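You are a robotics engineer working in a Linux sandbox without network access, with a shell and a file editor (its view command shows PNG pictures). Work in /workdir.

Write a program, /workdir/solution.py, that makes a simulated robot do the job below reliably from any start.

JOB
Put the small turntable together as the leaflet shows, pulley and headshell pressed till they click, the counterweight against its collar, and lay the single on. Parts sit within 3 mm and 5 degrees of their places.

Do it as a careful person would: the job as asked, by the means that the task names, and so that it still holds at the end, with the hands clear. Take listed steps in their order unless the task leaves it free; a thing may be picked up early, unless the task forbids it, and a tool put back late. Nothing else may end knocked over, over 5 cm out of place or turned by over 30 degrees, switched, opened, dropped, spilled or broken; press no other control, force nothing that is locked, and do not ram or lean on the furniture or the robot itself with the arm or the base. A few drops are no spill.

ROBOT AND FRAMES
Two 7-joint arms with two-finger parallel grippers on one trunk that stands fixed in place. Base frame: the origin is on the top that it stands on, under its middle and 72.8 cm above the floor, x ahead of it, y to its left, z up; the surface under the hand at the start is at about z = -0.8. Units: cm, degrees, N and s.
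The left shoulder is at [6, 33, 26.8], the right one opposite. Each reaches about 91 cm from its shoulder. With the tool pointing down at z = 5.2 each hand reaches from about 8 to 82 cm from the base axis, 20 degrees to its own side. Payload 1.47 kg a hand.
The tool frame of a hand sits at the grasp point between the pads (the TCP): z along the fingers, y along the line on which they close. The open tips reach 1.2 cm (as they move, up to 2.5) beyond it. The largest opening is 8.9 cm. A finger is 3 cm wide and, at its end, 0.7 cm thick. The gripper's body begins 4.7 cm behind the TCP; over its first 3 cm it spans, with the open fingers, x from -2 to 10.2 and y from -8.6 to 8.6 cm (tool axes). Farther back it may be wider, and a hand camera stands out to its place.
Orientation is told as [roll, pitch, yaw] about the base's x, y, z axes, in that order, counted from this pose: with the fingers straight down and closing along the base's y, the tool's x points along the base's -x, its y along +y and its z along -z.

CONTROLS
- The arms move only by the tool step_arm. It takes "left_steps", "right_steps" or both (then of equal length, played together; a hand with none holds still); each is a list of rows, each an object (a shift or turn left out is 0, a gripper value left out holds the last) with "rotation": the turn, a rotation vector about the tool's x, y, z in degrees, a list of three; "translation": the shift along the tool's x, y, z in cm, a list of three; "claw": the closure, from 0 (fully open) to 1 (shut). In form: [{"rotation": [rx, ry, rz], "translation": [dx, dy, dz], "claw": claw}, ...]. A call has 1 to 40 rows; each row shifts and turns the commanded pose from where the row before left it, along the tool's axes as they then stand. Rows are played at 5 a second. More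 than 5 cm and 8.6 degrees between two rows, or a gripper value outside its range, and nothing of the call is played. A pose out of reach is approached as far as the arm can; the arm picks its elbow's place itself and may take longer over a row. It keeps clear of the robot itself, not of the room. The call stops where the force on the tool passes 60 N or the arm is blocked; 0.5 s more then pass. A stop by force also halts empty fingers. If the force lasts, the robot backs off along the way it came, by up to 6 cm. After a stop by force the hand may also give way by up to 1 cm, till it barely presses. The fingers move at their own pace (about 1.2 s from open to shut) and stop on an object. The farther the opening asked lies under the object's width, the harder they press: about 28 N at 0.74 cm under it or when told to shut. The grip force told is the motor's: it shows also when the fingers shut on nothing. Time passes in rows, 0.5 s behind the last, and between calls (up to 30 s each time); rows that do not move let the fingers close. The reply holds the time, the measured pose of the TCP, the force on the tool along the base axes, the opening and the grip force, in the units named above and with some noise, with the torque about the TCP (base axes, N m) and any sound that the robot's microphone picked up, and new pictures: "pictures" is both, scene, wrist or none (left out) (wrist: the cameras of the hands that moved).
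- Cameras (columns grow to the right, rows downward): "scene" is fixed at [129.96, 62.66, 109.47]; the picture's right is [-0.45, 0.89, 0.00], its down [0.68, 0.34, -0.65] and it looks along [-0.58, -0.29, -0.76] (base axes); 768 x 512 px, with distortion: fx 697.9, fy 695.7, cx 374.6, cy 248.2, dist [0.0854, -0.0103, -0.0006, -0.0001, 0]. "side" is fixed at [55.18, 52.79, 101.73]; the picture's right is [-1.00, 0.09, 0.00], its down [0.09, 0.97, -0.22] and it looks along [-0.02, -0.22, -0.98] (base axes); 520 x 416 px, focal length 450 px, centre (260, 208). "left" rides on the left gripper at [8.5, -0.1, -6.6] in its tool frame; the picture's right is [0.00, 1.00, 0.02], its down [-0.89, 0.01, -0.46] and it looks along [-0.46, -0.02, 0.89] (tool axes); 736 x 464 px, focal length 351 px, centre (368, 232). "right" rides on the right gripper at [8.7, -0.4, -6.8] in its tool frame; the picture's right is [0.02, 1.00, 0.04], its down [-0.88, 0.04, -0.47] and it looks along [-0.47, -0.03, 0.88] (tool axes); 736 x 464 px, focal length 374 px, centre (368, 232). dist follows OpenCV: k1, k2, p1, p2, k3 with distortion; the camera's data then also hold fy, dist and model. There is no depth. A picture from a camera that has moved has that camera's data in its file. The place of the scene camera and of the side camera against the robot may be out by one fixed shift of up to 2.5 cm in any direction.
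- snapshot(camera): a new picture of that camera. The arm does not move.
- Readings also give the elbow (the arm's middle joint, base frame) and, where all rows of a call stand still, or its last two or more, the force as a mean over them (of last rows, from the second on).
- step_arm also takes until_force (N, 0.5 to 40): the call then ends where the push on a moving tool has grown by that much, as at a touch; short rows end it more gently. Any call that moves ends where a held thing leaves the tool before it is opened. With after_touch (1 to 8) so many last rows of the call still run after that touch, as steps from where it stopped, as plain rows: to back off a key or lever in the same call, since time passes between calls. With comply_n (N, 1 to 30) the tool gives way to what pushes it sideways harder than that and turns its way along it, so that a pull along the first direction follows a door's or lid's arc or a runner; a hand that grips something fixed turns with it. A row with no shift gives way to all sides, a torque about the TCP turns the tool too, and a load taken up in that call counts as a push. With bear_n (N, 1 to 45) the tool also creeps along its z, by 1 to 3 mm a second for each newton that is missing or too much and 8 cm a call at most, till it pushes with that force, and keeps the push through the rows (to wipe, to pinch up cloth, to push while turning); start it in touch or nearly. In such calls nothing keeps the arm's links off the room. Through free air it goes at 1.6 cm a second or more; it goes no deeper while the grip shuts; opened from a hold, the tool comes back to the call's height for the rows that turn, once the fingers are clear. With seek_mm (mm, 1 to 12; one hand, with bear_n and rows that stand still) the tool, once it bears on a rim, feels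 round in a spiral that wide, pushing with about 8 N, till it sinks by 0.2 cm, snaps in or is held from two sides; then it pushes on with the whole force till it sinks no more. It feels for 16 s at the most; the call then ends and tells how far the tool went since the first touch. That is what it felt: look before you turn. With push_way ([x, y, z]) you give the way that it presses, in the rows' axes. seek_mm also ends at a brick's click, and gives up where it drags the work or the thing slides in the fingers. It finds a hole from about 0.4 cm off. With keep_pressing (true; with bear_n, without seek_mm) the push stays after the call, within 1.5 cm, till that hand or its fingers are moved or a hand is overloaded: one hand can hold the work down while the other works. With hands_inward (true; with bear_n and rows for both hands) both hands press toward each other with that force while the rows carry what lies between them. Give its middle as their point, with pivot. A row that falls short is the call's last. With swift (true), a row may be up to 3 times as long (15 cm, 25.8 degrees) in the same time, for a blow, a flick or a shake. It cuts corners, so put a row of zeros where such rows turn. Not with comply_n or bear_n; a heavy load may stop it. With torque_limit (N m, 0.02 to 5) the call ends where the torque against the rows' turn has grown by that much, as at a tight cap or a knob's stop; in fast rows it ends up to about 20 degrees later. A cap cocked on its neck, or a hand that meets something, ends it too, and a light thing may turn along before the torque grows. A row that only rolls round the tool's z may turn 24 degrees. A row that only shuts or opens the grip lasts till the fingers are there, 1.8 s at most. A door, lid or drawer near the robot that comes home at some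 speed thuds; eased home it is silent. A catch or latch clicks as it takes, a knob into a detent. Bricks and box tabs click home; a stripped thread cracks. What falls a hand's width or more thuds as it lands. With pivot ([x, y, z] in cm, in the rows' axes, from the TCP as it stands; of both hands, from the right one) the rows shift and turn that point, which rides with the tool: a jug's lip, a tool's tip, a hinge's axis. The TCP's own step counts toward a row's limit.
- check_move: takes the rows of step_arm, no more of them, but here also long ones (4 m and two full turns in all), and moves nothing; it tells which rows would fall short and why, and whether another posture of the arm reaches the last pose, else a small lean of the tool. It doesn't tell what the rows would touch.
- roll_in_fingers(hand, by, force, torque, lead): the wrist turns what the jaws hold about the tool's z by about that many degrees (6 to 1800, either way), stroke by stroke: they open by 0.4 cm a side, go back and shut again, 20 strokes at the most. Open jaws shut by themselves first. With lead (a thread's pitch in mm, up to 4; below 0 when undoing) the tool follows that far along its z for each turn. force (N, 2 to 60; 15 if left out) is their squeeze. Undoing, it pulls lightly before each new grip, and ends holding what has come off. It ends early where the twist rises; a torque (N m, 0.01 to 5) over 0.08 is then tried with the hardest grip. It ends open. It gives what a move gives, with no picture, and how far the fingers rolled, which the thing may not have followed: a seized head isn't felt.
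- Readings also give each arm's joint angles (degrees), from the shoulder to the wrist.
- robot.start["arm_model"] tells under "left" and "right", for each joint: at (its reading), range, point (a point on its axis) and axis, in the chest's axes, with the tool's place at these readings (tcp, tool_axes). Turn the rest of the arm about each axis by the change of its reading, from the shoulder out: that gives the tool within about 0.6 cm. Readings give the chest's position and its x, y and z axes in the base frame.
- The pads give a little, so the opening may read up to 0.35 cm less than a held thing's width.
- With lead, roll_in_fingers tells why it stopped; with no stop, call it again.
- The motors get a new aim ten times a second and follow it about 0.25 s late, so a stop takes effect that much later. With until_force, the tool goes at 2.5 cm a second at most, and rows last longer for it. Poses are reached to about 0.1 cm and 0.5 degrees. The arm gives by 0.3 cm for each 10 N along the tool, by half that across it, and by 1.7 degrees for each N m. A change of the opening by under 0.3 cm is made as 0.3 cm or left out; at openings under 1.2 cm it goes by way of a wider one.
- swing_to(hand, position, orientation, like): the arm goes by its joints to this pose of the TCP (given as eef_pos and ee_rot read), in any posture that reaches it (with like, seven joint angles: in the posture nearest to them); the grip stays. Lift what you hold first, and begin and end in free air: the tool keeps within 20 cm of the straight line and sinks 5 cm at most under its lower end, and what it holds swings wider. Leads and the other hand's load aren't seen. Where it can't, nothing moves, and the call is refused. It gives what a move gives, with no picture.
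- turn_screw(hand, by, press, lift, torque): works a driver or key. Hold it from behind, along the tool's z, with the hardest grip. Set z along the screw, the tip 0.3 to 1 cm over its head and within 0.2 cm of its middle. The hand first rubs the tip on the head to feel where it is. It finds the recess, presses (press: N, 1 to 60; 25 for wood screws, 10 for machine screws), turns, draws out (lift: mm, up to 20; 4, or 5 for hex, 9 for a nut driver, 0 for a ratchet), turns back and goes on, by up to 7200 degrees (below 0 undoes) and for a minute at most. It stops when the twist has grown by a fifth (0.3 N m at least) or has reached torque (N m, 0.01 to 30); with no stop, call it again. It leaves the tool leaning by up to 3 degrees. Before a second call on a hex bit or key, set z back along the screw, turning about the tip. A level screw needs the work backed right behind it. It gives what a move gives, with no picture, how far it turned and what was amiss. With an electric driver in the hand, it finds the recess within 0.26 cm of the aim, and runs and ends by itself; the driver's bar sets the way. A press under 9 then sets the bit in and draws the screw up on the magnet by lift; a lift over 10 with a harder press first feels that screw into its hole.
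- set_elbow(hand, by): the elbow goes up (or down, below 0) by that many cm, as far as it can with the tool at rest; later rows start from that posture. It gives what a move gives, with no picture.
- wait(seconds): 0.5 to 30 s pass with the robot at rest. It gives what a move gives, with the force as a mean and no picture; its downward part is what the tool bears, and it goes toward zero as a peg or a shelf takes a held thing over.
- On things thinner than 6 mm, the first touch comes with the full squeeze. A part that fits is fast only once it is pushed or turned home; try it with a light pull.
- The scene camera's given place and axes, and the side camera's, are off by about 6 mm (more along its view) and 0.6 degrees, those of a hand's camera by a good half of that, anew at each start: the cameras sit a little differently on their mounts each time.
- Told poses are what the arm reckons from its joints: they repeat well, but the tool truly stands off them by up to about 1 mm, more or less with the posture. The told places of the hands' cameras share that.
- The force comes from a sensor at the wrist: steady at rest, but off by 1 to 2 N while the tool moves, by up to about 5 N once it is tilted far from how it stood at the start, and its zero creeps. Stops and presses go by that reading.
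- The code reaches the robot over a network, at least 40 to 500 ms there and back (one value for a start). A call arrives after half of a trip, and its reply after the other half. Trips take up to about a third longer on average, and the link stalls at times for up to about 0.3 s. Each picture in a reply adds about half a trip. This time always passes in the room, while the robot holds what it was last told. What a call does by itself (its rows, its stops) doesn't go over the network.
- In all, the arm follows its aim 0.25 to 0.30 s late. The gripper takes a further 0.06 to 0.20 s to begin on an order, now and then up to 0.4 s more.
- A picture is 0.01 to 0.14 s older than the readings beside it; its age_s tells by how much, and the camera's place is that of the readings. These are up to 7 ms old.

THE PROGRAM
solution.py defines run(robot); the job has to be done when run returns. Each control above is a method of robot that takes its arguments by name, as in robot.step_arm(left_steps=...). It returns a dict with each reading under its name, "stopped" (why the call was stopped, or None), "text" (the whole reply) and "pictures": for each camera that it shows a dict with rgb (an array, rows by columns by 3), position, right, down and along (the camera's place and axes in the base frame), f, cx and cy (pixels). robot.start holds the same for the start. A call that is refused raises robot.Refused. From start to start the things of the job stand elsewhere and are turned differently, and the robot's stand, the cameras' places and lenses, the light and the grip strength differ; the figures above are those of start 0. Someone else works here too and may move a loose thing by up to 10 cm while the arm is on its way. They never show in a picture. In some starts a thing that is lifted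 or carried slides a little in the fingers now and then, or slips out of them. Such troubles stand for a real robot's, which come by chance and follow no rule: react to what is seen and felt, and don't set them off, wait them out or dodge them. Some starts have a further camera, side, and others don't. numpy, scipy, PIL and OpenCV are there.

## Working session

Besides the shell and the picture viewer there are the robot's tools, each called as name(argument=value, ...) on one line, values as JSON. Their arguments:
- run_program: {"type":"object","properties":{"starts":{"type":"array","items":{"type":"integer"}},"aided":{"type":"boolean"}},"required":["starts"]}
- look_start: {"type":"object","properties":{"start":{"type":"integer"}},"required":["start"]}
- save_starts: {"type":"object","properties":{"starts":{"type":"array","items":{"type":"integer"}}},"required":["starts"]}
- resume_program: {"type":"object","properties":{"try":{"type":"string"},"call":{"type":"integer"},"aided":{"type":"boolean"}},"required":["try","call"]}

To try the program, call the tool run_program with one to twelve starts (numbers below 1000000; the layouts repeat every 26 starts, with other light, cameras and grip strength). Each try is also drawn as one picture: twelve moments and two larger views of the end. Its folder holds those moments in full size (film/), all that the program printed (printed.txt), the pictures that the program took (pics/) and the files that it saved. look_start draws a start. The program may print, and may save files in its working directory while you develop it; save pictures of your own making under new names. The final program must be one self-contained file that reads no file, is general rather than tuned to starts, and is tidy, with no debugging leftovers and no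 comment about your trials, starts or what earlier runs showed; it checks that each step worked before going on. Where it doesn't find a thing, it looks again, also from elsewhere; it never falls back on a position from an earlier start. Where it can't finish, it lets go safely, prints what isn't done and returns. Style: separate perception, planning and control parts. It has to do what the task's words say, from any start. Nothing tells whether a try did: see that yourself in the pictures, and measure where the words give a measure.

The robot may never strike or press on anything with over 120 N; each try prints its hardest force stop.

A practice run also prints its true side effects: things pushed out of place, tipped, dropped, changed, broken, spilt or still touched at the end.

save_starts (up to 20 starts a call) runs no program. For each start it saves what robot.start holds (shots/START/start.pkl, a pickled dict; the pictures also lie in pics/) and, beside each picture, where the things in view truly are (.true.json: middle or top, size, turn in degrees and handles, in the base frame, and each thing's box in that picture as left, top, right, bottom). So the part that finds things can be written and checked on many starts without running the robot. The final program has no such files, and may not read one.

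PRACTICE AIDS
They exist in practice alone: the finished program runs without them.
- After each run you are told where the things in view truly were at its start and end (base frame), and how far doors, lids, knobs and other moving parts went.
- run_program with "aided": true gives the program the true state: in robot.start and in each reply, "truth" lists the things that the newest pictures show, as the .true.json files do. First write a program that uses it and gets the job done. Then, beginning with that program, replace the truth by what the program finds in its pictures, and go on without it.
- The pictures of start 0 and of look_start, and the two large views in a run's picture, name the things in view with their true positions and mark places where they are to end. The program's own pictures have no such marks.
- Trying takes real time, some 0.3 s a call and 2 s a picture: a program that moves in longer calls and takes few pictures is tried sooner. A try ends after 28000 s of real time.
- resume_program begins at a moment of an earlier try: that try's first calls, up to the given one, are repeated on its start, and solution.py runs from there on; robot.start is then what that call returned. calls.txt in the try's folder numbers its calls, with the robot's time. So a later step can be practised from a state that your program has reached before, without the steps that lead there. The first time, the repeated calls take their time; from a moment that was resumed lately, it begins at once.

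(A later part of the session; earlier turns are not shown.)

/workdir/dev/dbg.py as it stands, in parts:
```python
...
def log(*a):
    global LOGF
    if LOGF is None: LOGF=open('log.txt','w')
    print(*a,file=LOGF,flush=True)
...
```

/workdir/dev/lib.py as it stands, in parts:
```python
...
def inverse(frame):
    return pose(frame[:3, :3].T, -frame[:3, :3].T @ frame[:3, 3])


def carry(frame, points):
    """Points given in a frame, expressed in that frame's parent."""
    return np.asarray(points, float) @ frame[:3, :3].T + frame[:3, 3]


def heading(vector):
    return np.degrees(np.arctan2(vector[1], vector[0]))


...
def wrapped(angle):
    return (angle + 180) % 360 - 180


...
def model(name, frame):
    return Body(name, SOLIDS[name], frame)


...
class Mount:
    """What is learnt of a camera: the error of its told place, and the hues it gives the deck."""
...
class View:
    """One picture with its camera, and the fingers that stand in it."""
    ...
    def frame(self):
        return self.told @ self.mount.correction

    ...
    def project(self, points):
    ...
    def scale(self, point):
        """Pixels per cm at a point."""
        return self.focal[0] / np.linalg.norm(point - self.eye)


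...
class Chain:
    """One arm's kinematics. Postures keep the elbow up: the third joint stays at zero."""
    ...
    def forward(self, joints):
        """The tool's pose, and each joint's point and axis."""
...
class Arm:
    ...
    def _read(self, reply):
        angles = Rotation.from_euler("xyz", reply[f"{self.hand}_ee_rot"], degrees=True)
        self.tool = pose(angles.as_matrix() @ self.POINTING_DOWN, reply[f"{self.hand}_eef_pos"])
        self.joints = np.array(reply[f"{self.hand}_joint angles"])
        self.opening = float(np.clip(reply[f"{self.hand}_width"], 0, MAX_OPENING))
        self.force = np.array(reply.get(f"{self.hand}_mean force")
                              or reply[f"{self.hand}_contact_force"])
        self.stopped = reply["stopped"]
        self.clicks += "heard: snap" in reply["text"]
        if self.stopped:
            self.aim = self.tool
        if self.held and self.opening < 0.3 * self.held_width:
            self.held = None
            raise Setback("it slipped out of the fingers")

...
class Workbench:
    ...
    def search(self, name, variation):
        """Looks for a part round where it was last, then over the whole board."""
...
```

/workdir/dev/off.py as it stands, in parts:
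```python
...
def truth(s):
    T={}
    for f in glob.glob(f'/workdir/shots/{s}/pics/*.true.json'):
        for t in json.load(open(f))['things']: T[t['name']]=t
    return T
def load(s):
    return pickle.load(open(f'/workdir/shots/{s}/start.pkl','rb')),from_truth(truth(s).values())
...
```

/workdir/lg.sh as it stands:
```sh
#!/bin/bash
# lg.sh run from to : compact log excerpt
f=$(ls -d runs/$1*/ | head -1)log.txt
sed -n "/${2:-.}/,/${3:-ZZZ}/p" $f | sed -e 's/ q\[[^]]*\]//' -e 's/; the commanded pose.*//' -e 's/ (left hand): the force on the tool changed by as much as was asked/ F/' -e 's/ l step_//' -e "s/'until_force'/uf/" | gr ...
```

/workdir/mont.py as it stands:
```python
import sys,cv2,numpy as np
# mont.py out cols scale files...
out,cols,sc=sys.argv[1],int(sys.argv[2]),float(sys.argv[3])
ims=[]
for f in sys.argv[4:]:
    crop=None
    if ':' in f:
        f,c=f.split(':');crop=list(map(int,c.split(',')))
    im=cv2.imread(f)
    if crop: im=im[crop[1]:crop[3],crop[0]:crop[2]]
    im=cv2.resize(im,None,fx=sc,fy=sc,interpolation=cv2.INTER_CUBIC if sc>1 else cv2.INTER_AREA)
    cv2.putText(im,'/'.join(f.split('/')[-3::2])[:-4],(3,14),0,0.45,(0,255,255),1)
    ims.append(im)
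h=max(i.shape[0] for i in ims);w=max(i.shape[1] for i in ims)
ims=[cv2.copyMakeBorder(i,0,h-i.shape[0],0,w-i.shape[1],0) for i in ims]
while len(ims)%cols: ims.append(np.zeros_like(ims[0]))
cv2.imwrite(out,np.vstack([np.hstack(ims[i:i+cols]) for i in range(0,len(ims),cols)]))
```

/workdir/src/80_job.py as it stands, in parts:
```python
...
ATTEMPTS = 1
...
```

View /workdir/runs/012_start1/film.png

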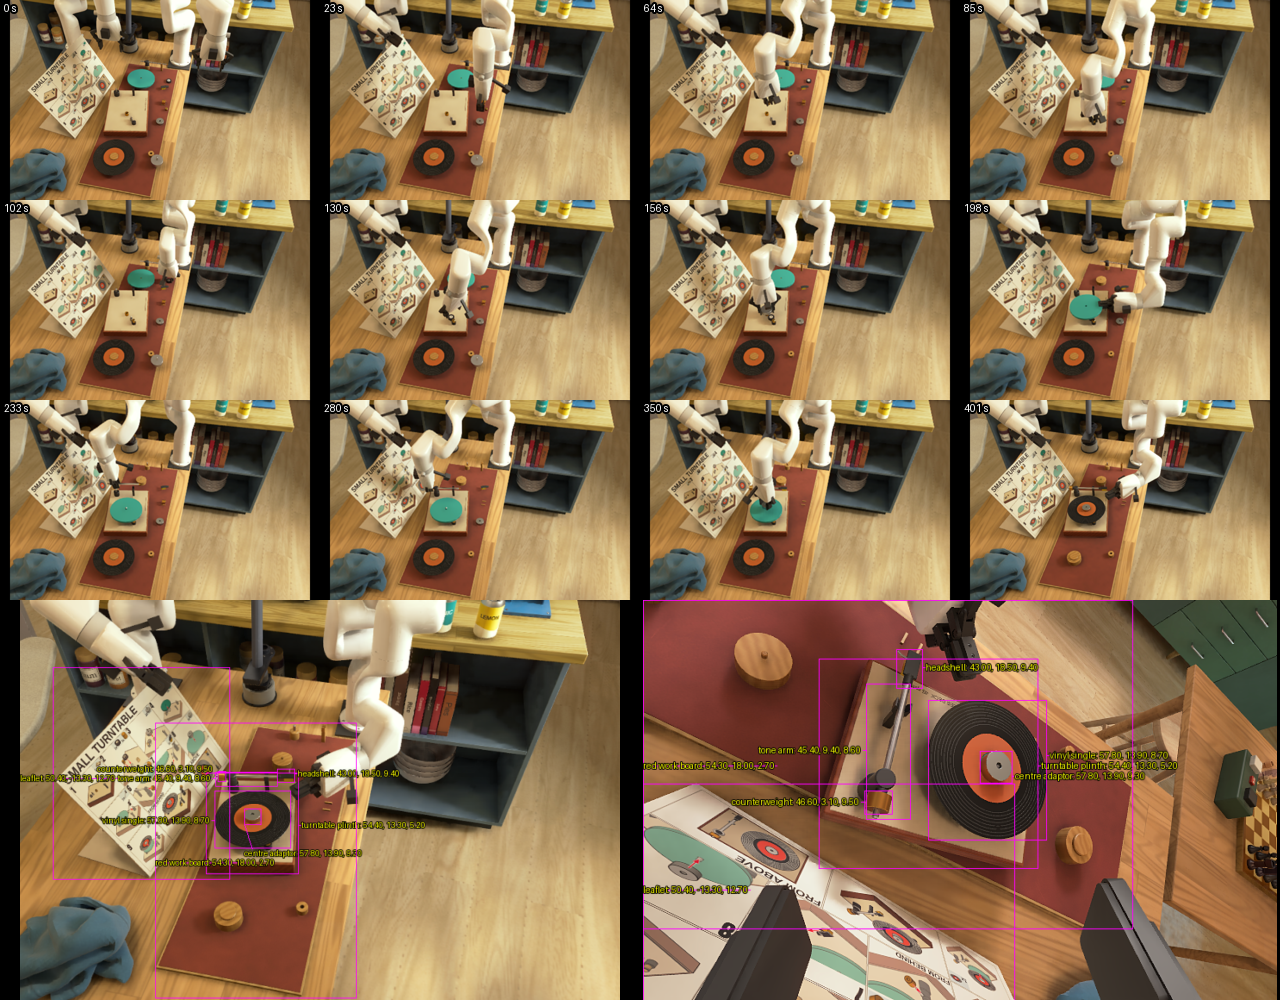

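```bash
cd /workdir; cat > ph.py <<'E'
# ph.py run part : compact trace of the pushes
import sys,re,glob
for run in sorted(glob.glob(f'/workdir/runs/{sys.argv[1]}/log.txt')):
  L=open(run).read().split('\n')
  for part in sys.argv[2:]:
    on=False;out=[]
    for l in L:
        if l.startswith('-- push_home '+part): on=True;out.append('\n'+run.split('/')[-2]+' '+l[13:]+':');continue
        if on and l.startswith(('--','==')): on=False
        if not on: continue
        if l.startswith('to_go'):
            if not out[-1].endswith('|'): out.append(l[7:].strip()+'|')
        elif l.startswith('  #') and ' F[' in l:
            out.append(re.search(r' F\[(.*?)\]',l)[1]+(' SEEK'+(re.search(r'touch: (\[.*?\])',l) or ['',''])[1].replace(' ','') if 'seek_mm' in l else '')+(' stop' if 'changed by' in l else '')+(' SNAP' if 'heard: snap' in l else ''))
        elif '~ plinth' in l: out.append('PLINTH')
    print(' '.join(out).strip())
E
python3 ph.py '012_*' pulley headshell counterweight; python3 ph.py '012_*' idler hub platter 'tone arm' adaptor single
```

```text
012_start1 pulley @38: -0.1,-0.1,0.1 1.37| -0.1,0.2,0.2 stop 0.06| -1.9,0.6,3.6 0.05| -1.5,1.2,5.9 0.05| -3.0,0.3,8.9 0.05| -2.5,1.0,11.5 0.04| -4.1,1.3,14.7 0.04| -3.7,0.5,16.9 0.04| -3.9,1.1,19.5 0.03| -3.1,0.5,21.3 0.03| -2.7,1.0,23.4 0.02| -5.0,1.5,27.0 0.02| -2.8,0.2,27.8 0.02| -2.3,0.4,29.0 SNAP 0.6,0.1,0.6 -0.11|
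012_start1 headshell @204: 0.3,0.2,0.2 1.01| -0.5,1.8,0.6 stop 0.08| -0.7,3.3,0.8 0.07| -1.2,4.5,0.9 0.04| 0.0,5.2,1.0 0.04| -1.0,5.5,1.2 SNAP -0.7,3.8,0.9 -0.06|
012_start1 counterweight @174: 0.4,-0.2,-0.4 2.71| 0.5,-2.1,2.6 -0.10| 1.7,-4.6,0.0 -0.12| 1.8,-4.8,0.0 -0.12| 2.7,-6.6,-0.6 -0.12| 1.9,-3.5,0.0 -0.12|
012_start3 pulley @43: -0.7,0.0,0.0 1.32| -0.6,0.2,0.8 stop 0.11| -0.5,-0.1,3.0 0.11| -3.7,1.1,6.5 0.10| -4.3,0.6,8.9 0.10| -2.8,0.7,10.8 0.10| -4.8,1.3,13.8 0.10| -3.3,1.0,15.5 0.10| -2.9,0.7,17.5 0.09| -0.9,0.2,18.7 0.02| -2.1,0.4,19.9 -0.05| -2.9,0.8,21.3 -0.13| -1.0,0.3,21.8 -0.22| -3.6,1.0,26.0 -0.22| -4.6,1.4,27.5 -0.22| -2.9,1.3,29.1 -0.22| -3.9,0.8,32.7 -0.22| -2.4,0.6,34.1 -0.22| -3.5,1.1,35.9 -0.22| -3.7,0.4,38.3 -0.22| -4.0,1.5,40.7 -0.22| -4.2,0.8,43.1 -0.22| -0.7,0.3,2.4 -0.20| -3.1,1.3,5.4 -0.20| -3.3,0.8,7.8 -0.20| -3.5,1.8,10.2 -0.20| -3.8,1.3,12.4 -0.20| -4.0,0.5,14.8 -0.20| -4.2,1.6,17.3 -0.20| -4.2,0.9,19.8 -0.20| -2.4,0.5,21.5 -0.20| -4.2,1.1,24.5 -1.6,0.7,2.9 -0.19|

012_start3 counterweight @204: -0.4,0.5,-0.4 2.70| -1.0,0.0,1.4 stop -0.05| -0.8,0.5,1.1 -0.04| -0.9,-2.0,0.2 -0.06| -1.4,-3.0,0.0 -0.07| -0.7,-4.2,-0.4 -0.07| -1.2,-5.1,-0.6 -0.08| -1.3,-5.2,-0.4 -0.07| -1.6,-7.0,0.3 -0.09| -0.9,-0.7,1.3 -0.07|
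012_start4 pulley @37: 0.0,0.0,0.1 1.29| -0.1,-0.1,0.3 stop 0.90| -3.6,-0.2,2.6 SEEK[-0.22,-0.02,0.0] 0.17| -0.4,0.1,1.2 stop 0.17| -3.5,0.1,4.3 0.16| -3.7,0.8,7.3 0.16| -3.5,0.1,9.9 0.15| -3.5,0.8,12.4 0.15| -2.4,0.8,14.4 0.14| -2.6,0.1,16.5 0.09| -1.4,0.7,16.3 -0.06| -1.7,0.8,17.1 -0.22| -1.7,-0.1,19.3 -0.22| -0.6,0.5,20.3 -0.35| -1.4,0.3,21.3 -0.51| -2.1,0.9,3.3 -0.50|
012_start4 headshell @218: 0.0,0.1,0.7 1.11| -0.2,0.8,1.0 stop 0.10| -0.4,0.8,1.0 0.10| -0.5,2.9,1.3 0.09| -1.1,5.1,2.3 0.07| -1.8,7.2,2.6 0.07| -1.9,7.0,1.9 0.05| -2.6,8.1,1.9 -0.01| -2.1,8.2,1.8 -0.10| -2.0,8.3,1.5 -0.14| -2.0,7.9,1.5 -0.16| PLINTH -1.7,3.3,1.4 -0.56| -0.9,0.1,1.2 -0.55|
012_start4 counterweight @188: -0.1,0.1,0.1 2.69| 0.2,-1.0,1.9 stop -0.04| 0.0,-0.6,3.4 -0.03| 1.1,-3.3,1.0 -0.05| 1.4,-5.3,0.4 -0.07| 1.3,-5.1,0.6 -0.07| 2.0,-6.4,0.3 -0.08| 0.1,-1.2,1.5 -0.06|
012_start1 idler @73: 0.2,0.2,0.3 1.31| 0.1,0.4,0.2 stop 0.94| 0.6,0.1,0.9 SEEK[-0.12,0.0,0.01] -0.02| -0.2,0.0,2.7 0.7,0.0,0.8 -0.02|
012_start1 hub @98: -0.2,0.2,-0.7 1.81| -0.2,0.0,-0.9 stop 1.30| 0.4,0.2,1.0 SEEK[-0.1,0.0,0.01] 0.07| 0.3,0.0,0.9 stop 0.2,0.1,0.7 0.07|
012_start1 platter @124: -0.2,0.6,-2.2 2.41| -0.1,1.1,-0.6 stop 0.12| 0.1,1.0,0.1 0.11|
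012_start1 tone arm @151: 0.5,-0.2,-0.5 2.16| 0.0,0.3,0.1 stop 0.06| -0.2,0.3,0.0 0.06|
012_start1 adaptor @235: 0.2,0.6,-0.5 1.39| 0.5,0.2,1.0 stop 0.23| 0.3,0.2,0.6 0.23|
012_start1 single @258: 0.0,1.3,-0.2 1.54| 0.1,1.7,1.6 stop 0.31| 0.8,1.8,2.1 0.36|
012_start3 idler @98: -0.4,0.6,0.3 1.35| -1.0,0.2,1.4 -0.04| -0.5,-0.1,0.8 -0.04|
012_start3 hub @125: -0.3,0.0,-0.6 1.82| -0.5,0.2,-0.3 stop 1.28| -0.4,0.3,0.8 SEEK[-0.12,0.01,0.01] 0.06| -0.2,0.2,0.8 stop -0.3,0.3,0.6 0.06|
012_start3 platter @155: 0.1,0.6,-1.5 2.40| 0.1,0.6,0.8 stop -0.01| 0.0,0.5,0.5 -0.01|
012_start3 tone arm @179: -0.5,0.4,0.3 2.14| -1.1,1.1,3.4 0.04| -0.4,0.5,1.2 0.04|
012_start3 adaptor @240: -0.3,0.7,0.1 1.36| -0.4,0.5,0.7 -0.00| -0.5,0.4,0.7 -0.00|
012_start3 single @267: -0.1,0.8,0.1 1.48| -1.0,0.9,3.3 -0.07| -0.9,1.1,3.0 -0.13|
012_start4 idler @75: 0.2,0.0,0.5 1.38| 0.2,-0.3,0.5 stop 0.95| -3.0,-0.4,2.4 SEEK[-0.19,-0.04,0.01] -0.00| -4.3,0.7,4.4 -4.7,0.0,3.3 -0.00|
012_start4 hub @103: 0.0,-0.1,-0.5 1.81| -0.4,-0.3,1.2 stop 1.49| -0.5,-0.3,1.0 SEEK[-0.16,0.07,-1.4] 0.08| 0.1,-0.1,0.9 stop 0.0,0.0,0.7 0.08|
012_start4 platter @130: -0.1,-0.2,-1.3 2.38| 0.0,0.4,2.1 -0.07| 0.1,0.0,1.4 -0.08|
012_start4 tone arm @161: -0.1,0.1,0.3 2.22| -0.1,0.2,1.3 stop 0.08| 0.0,0.1,1.0 0.08|
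012_start4 adaptor @254: 0.1,-0.2,0.5 1.39| 0.0,0.1,1.4 stop 0.02| 0.0,0.0,1.3 0.02|
```

```bash
cd /workdir
./lg.sh 012_start3 "take single" | grep -v "^to_go\|^--" | cut -c1-170; echo; ./lg.sh 012_start4 "take single" | cut -c1-170; python3 mont.py /tmp/m.png 3 0.55 $(ls runs/012_start3/pics/*.png | tail -4) $(ls runs/012_start4/pics/*.png | tail -2)
```

```text
plan_picking: grasp 0 side 42 cost 0.0 
  #247 360.2 1  p[60.64,9.29,15.11] r[-0.2,0.3,-145.2] F[-0.4,0.9,0.2] w4.0 stops so far: 1
  #248 362.8 10  p[71.91,15.63,10.68] r[55.0,0.1,-138.1] F[-0.1,0.7,0.5] w4.0 stops so far: 1
best_fit: 0.82 single [84.35 10.9   2.84] tilt 0.1 yaw -47.9 ERR [0.05 0.1  0.04] (tilt 0 yaw -4.0) 
track_part: single [84.36 10.88  2.82] tilt 0.0 yaw -47.7 ERR [0.06 0.08 0.02] (tilt 0 yaw -4.0) 
  #250 364.2 1  p[71.93,15.6,10.62] r[54.9,0.1,-138.1] F[-0.5,0.5,0.4] w2.0 stops so far: 1
  #251 365.6 4  p[76.36,19.72,5.95] r[54.8,0.1,-137.7] F[-0.3,0.7,0.5] w2.0 stops so far: 1
best_fit: 0.80 single [84.33 10.9   2.87] tilt 0.3 yaw -48.7 ERR [0.03 0.1  0.07] (tilt 0 yaw -4.0) 
track_part: single [84.34 10.9   2.85] tilt 0.0 yaw -49.4 ERR [0.04 0.1  0.05] (tilt 0 yaw -4.0) 
  #253 367.4 1  p[76.61,19.97,6.17] r[54.8,0.1,-139.4] F[-0.5,0.7,0.6] w2.0 stops so far: 1
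  #254 368.2 1  p[76.5,19.91,5.93] r[54.8,0.1,-139.4] F[-0.4,0.5,0.5] w2.0 stops so far: 1
  #255 369.0 1  p[76.65,19.94,5.95] r[55.3,0.0,-139.4] F[-0.6,0.6,0.7] w2.0 stops so far: 1
  ~ single [84.3, 10.8, 2.8] -> [84.6, 10.5, 3.3] -4.0 11
  #256 374.2 23 {uf: 7} p[78.7,17.61,6.05] r[75.3,-0.1,-139.6] F[-0.7,0.7,0.5] w2.0 stops so far: 1
  #257 375.4 1  p[78.74,17.52,6.03] r[75.2,-0.1,-139.6] F[-0.4,0.7,0.5] w0.15 stops so far: 1
  #258 376.7 3  p[78.75,17.52,6.05] r[75.2,-0.1,-139.6] F[-0.4,0.7,0.6] w0.15 stops so far: 1
  ~ single [84.7, 10.4, 3.5] -> [84.6, 10.4, 7.5] -3.0 15
  #259 379.4 7  p[78.68,17.56,10.01] r[75.2,-0.1,-139.6] F[-0.6,0.8,0.2] w0.15 stops so far: 1
  ~ single [84.6, 10.4, 7.5] -> [60.7, 8.4, 13.2] -27.0 5
  #260 382.4 9  p[57.77,18.05,14.02] r[86.2,-1.0,-160.4] F[-0.4,0.4,0.0] w0.15 stops so far: 1
  #261 383.9 l swing 0  p[57.76,18.05,14.06] r[86.1,-1.0,-160.3] F[-0.3,0.6,0.1] w0.15 stops so far: 1
best_fit: 0.34 single [60.83  9.41 13.44] tilt 4.0 yaw -70.4 ERR [0.13 1.01 0.14] (tilt 5 yaw -27.0) 
best_fit: 0.88 single [60.73  8.38 13.26] tilt 4.7 yaw -70.4 ERR [ 0.03 -0.02 -0.04] (tilt 5 yaw -27.0) 
measure_load: single [60.73  8.38 13.26] tilt 4.7 yaw -70.4 ERR [ 0.03 -0.02 -0.04] (tilt 5 yaw -27.0) | held [-0.45 -0.11 10.14] [0.   1.   0.01] 
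  ~ single [60.7, 8.4, 13.3] -> [60.8, 9.4, 11.2] -27.0 4
  #263 385.3 2  p[57.85,19.08,11.89] r[86.8,-0.8,-160.3] F[-0.2,0.7,0.3] w0.15 stops so far: 1
best_fit: 0.87 single [60.81  9.39 11.22] tilt 3.9 yaw -70.4 ERR [ 0.01 -0.01  0.02] (tilt 4 yaw -27.0) 
best_fit: 0.89 single [60.8   9.38 11.19] tilt 4.0 yaw -70.4 ERR [ 0.   -0.02 -0.01] (tilt 4 yaw -27.0) 
measure_load: single [60.8   9.38 11.19] tilt 4.0 yaw -70.4 ERR [ 0.   -0.02 -0.01] (tilt 4 yaw -27.0) | held [-0.48 -0.14 10.15] [-0.01  1.    0.01] 
  ~ single [60.8, 9.4, 11.2] -> [60.7, 9.4, 10.7] -27.0 4
  #265 386.7 2  p[57.82,19.03,11.38] r[86.8,-1.3,-160.4] F[-0.2,0.5,0.1] w0.15 stops so far: 1
  #266 387.5 1  p[57.91,19.1,11.38] r[87.2,-1.2,-159.9] F[-0.1,0.6,0.0] w0.15 stops so far: 1
  #267 388.3 1  p[57.82,19.06,11.37] r[86.6,-1.3,-160.3] F[-0.1,0.8,0.1] w0.15 stops so far: 1
  #268 389.5 3  p[57.81,19.06,11.37] r[86.7,-1.3,-160.4] F[-0.1,0.8,0.1] w0.15 stops so far: 1
  ~ single [60.7, 9.4, 10.7] -> [60.7, 9.3, 10.0] -27.0 2
  #269 393.9 19 {uf: 4} p[57.83,19.02,9.82] r[87.2,-1.4,-160.5] F[-1.0,0.9,3.3] w0.18 stops so far: 1
  #270 394.7 1  p[57.81,19.02,9.76] r[87.6,-1.5,-160.6] F[-0.9,1.1,3.0] w0.18 stops so far: 1
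  #271 396.1 1  p[57.86,18.95,9.71] r[87.1,-1.3,-160.6] F[-0.2,0.3,0.4] w0.59 stops so far: 1
  #272 398.1 7  p[56.48,22.77,9.92] r[87.1,-1.3,-160.6] F[-0.3,0.5,0.7] w0.59 stops so far: 1
best_fit: 0.51 single [61.12  9.6   8.95] tilt 1.8 yaw 169.8 ERR [ 0.42  0.2  -0.75] (tilt 9 yaw -28.0) 
sits: False [0.22 0.39] 
  #274 399.8 1  p[56.49,22.74,9.91] r[87.1,-1.3,-160.6] F[-0.3,0.5,0.5] w4.0 stops so far: 1
  #275 401.0 3  p[56.49,22.63,14.87] r[87.0,-1.3,-160.6] F[-0.1,0.6,0.8] w4.0 stops so far: 1

-- take single @260
plan_picking: grasp 0 side 51 cost 0.1 
  #261 419.6 1  p[59.77,17.93,15.51] r[-0.2,-0.6,-153.3] F[0.1,-0.2,0.6] w4.0 
  #262 422.6 11  p[72.75,25.7,11.52] r[55.2,-0.1,-128.5] F[0.0,-0.3,1.1] w4.0 
  #263 423.8 l swing 0  p[72.82,25.75,11.5] r[55.1,-0.1,-128.5] F[0.3,-0.5,0.9] w4.0 
best_fit: 0.77 single [83.7  21.11  3.01] tilt 0.5 yaw -38.3 ERR [-0.1  -0.19 -0.09] (tilt 0 yaw 29.0) 
track_part: single [83.7  21.15  3.03] tilt 0.0 yaw -36.1 ERR [-0.1  -0.15 -0.07] (tilt 0 yaw 29.0) 
  #265 425.4 1  p[72.81,25.75,11.45] r[55.1,-0.1,-129.0] F[0.1,-0.4,0.8] w1.99 
  #266 426.9 4  p[74.05,28.22,6.12] r[55.0,-0.2,-126.0] F[0.1,-0.4,1.1] w1.99 
best_fit: 0.73 single [83.67 21.22  3.08] tilt 0.1 yaw -34.6 ERR [-0.13 -0.08 -0.02] (tilt 0 yaw 29.0) 
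track_part: single [83.65 21.28  3.1 ] tilt 0.0 yaw -30.6 ERR [-0.15 -0.02 -0.  ] (tilt 0 yaw 29.0) 
  #268 428.6 3  p[73.33,27.35,6.17] r[55.1,-0.2,-120.6] F[-0.2,0.0,1.0] w1.99 
  #269 429.5 1  p[73.33,27.38,6.17] r[55.1,-0.1,-120.6] F[0.0,-0.4,0.9] w1.99 
  #270 431.8 23 {uf: 7} p[74.94,26.51,5.18] r[55.1,-0.1,-120.7] F[2.0,-1.0,2.0] w1.99 stopped in row 9 F
  #271 433.2 1  p[74.93,26.52,5.19] r[55.0,-0.1,-120.8] F[3.6,-1.0,2.6] w4.0 
  #272 434.4 3  p[74.84,26.52,10.08] r[54.8,0.2,-120.7] F[-0.1,-0.4,1.0] w4.0 
```

View /tmp/m.png

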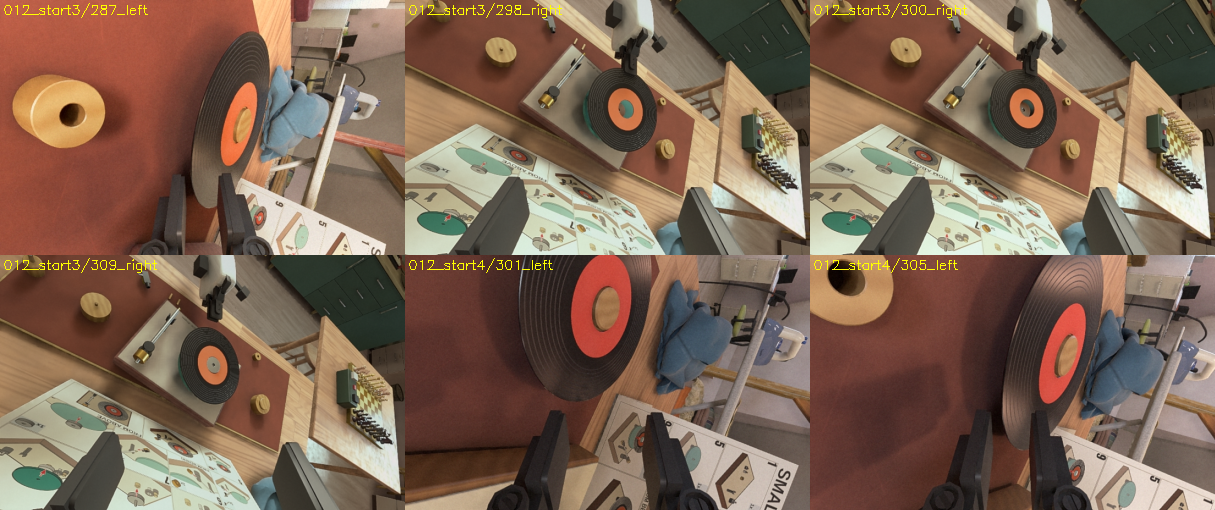

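```bash
cd /workdir && cat > /tmp/k.py <<'E'
exec(open('/workdir/dev/off.py').read())
d,B=load(1)
ims=[]
for cam in ('scene','side'):
    v=View(d['pictures'][cam],Mount());im=v.rgb[...,::-1].copy()
    for h in ('left','right'):
        c=Chain(d,h);t,p,a=c.forward(np.array(d[h+'_joint angles']))
        if cam=='scene' and h=='right': print(np.c_[p,a],t[:3,3])
        P=np.r_[p,[carry(t,-15*Z)]]
        for x,y in zip(P,P[1:]): cv2.line(im,*[tuple(v.project(k).astype(int).tolist()) for k in (x,y)],(0,0,255),1)
        for x in P: cv2.circle(im,tuple(v.project(x).astype(int).tolist()),int(6*v.scale(x)),(0,255,0),1)
    L=model('leaflet',B['board'].frame);s=L.solids[0];C=carry(L.frame@s.frame,np.array([(-1,1,-1),(1,1,-1),(1,1,1),(-1,1,1)])*s.half)
    cv2.polylines(im,[v.project(C).astype(np.int32)],True,(255,0,0),1)
    ims.append(cv2.resize(im,(int(im.shape[1]*400/im.shape[0]),400)))
cv2.imwrite('/tmp/m.png',np.hstack(ims))
for s in range(13):
    d,B=load(s);T=truth(s)['leaflet'];print(s,carry(inverse(B['board'].frame),T['centre']).round(1),round(wrapped(T['yaw']-180-heading(B['board'].frame[:3,0]))),T.get('size'),end='; ')
E
python3 /tmp/k.py
```

```text
[[  6.   -32.99  26.79   0.     0.     1.  ]
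 [  6.   -32.99  26.79  -0.65   0.76   0.  ]
 [  6.9  -32.23  56.07   0.03   0.03   1.  ]
 [ 10.41 -28.34  55.86  -0.74   0.67   0.01]
 [ 33.87  -2.36  53.03   0.64   0.71  -0.3 ]
 [ 33.87  -2.36  53.03  -0.74   0.67   0.  ]
 [ 38.94   3.28  43.32  -0.    -0.    -1.  ]] [38.92  3.27 28.34]
0 [  1.4 -32.7  12.4] -3 [42.0, 19.3, 26.5]; 1 [ -3.9 -31.3  12.4] -9 [42.0, 19.3, 26.5]; 2 [ -0.8 -27.4  12.4] -1 [42.0, 19.3, 26.5]; 3 [ -0.7 -30.4  12.4] -4 [42.0, 19.3, 26.5]; 4 [  0.4 -31.9  12.4] 6 [42.0, 19.3, 26.5]; 5 [  1.7 -33.3  12.4] 6 [42.0, 19.3, 26.5]; 6 [ -3.8 -33.5  12.4] 1 [42.0, 19.3, 26.5]; 7 [-13.4 -31.5  12.4] 5 [42.0, 19.3, 26.5]; 8 [  0.3 -31.8  12.4] 1 [42.0, 19.3, 26.5]; 9 [-11.7 -30.8  12.4] 0 [42.0, 19.3, 26.5]; 10 [ -9.  -32.5  12.4] -10 [42.0, 19.3, 26.5]; 11 [ -8.8 -30.6  12.4] -6 [42.0, 19.3, 26.5]; 12 [ -5.  -29.9  12.4] 6 [42.0, 19.3, 26.5]; 
```

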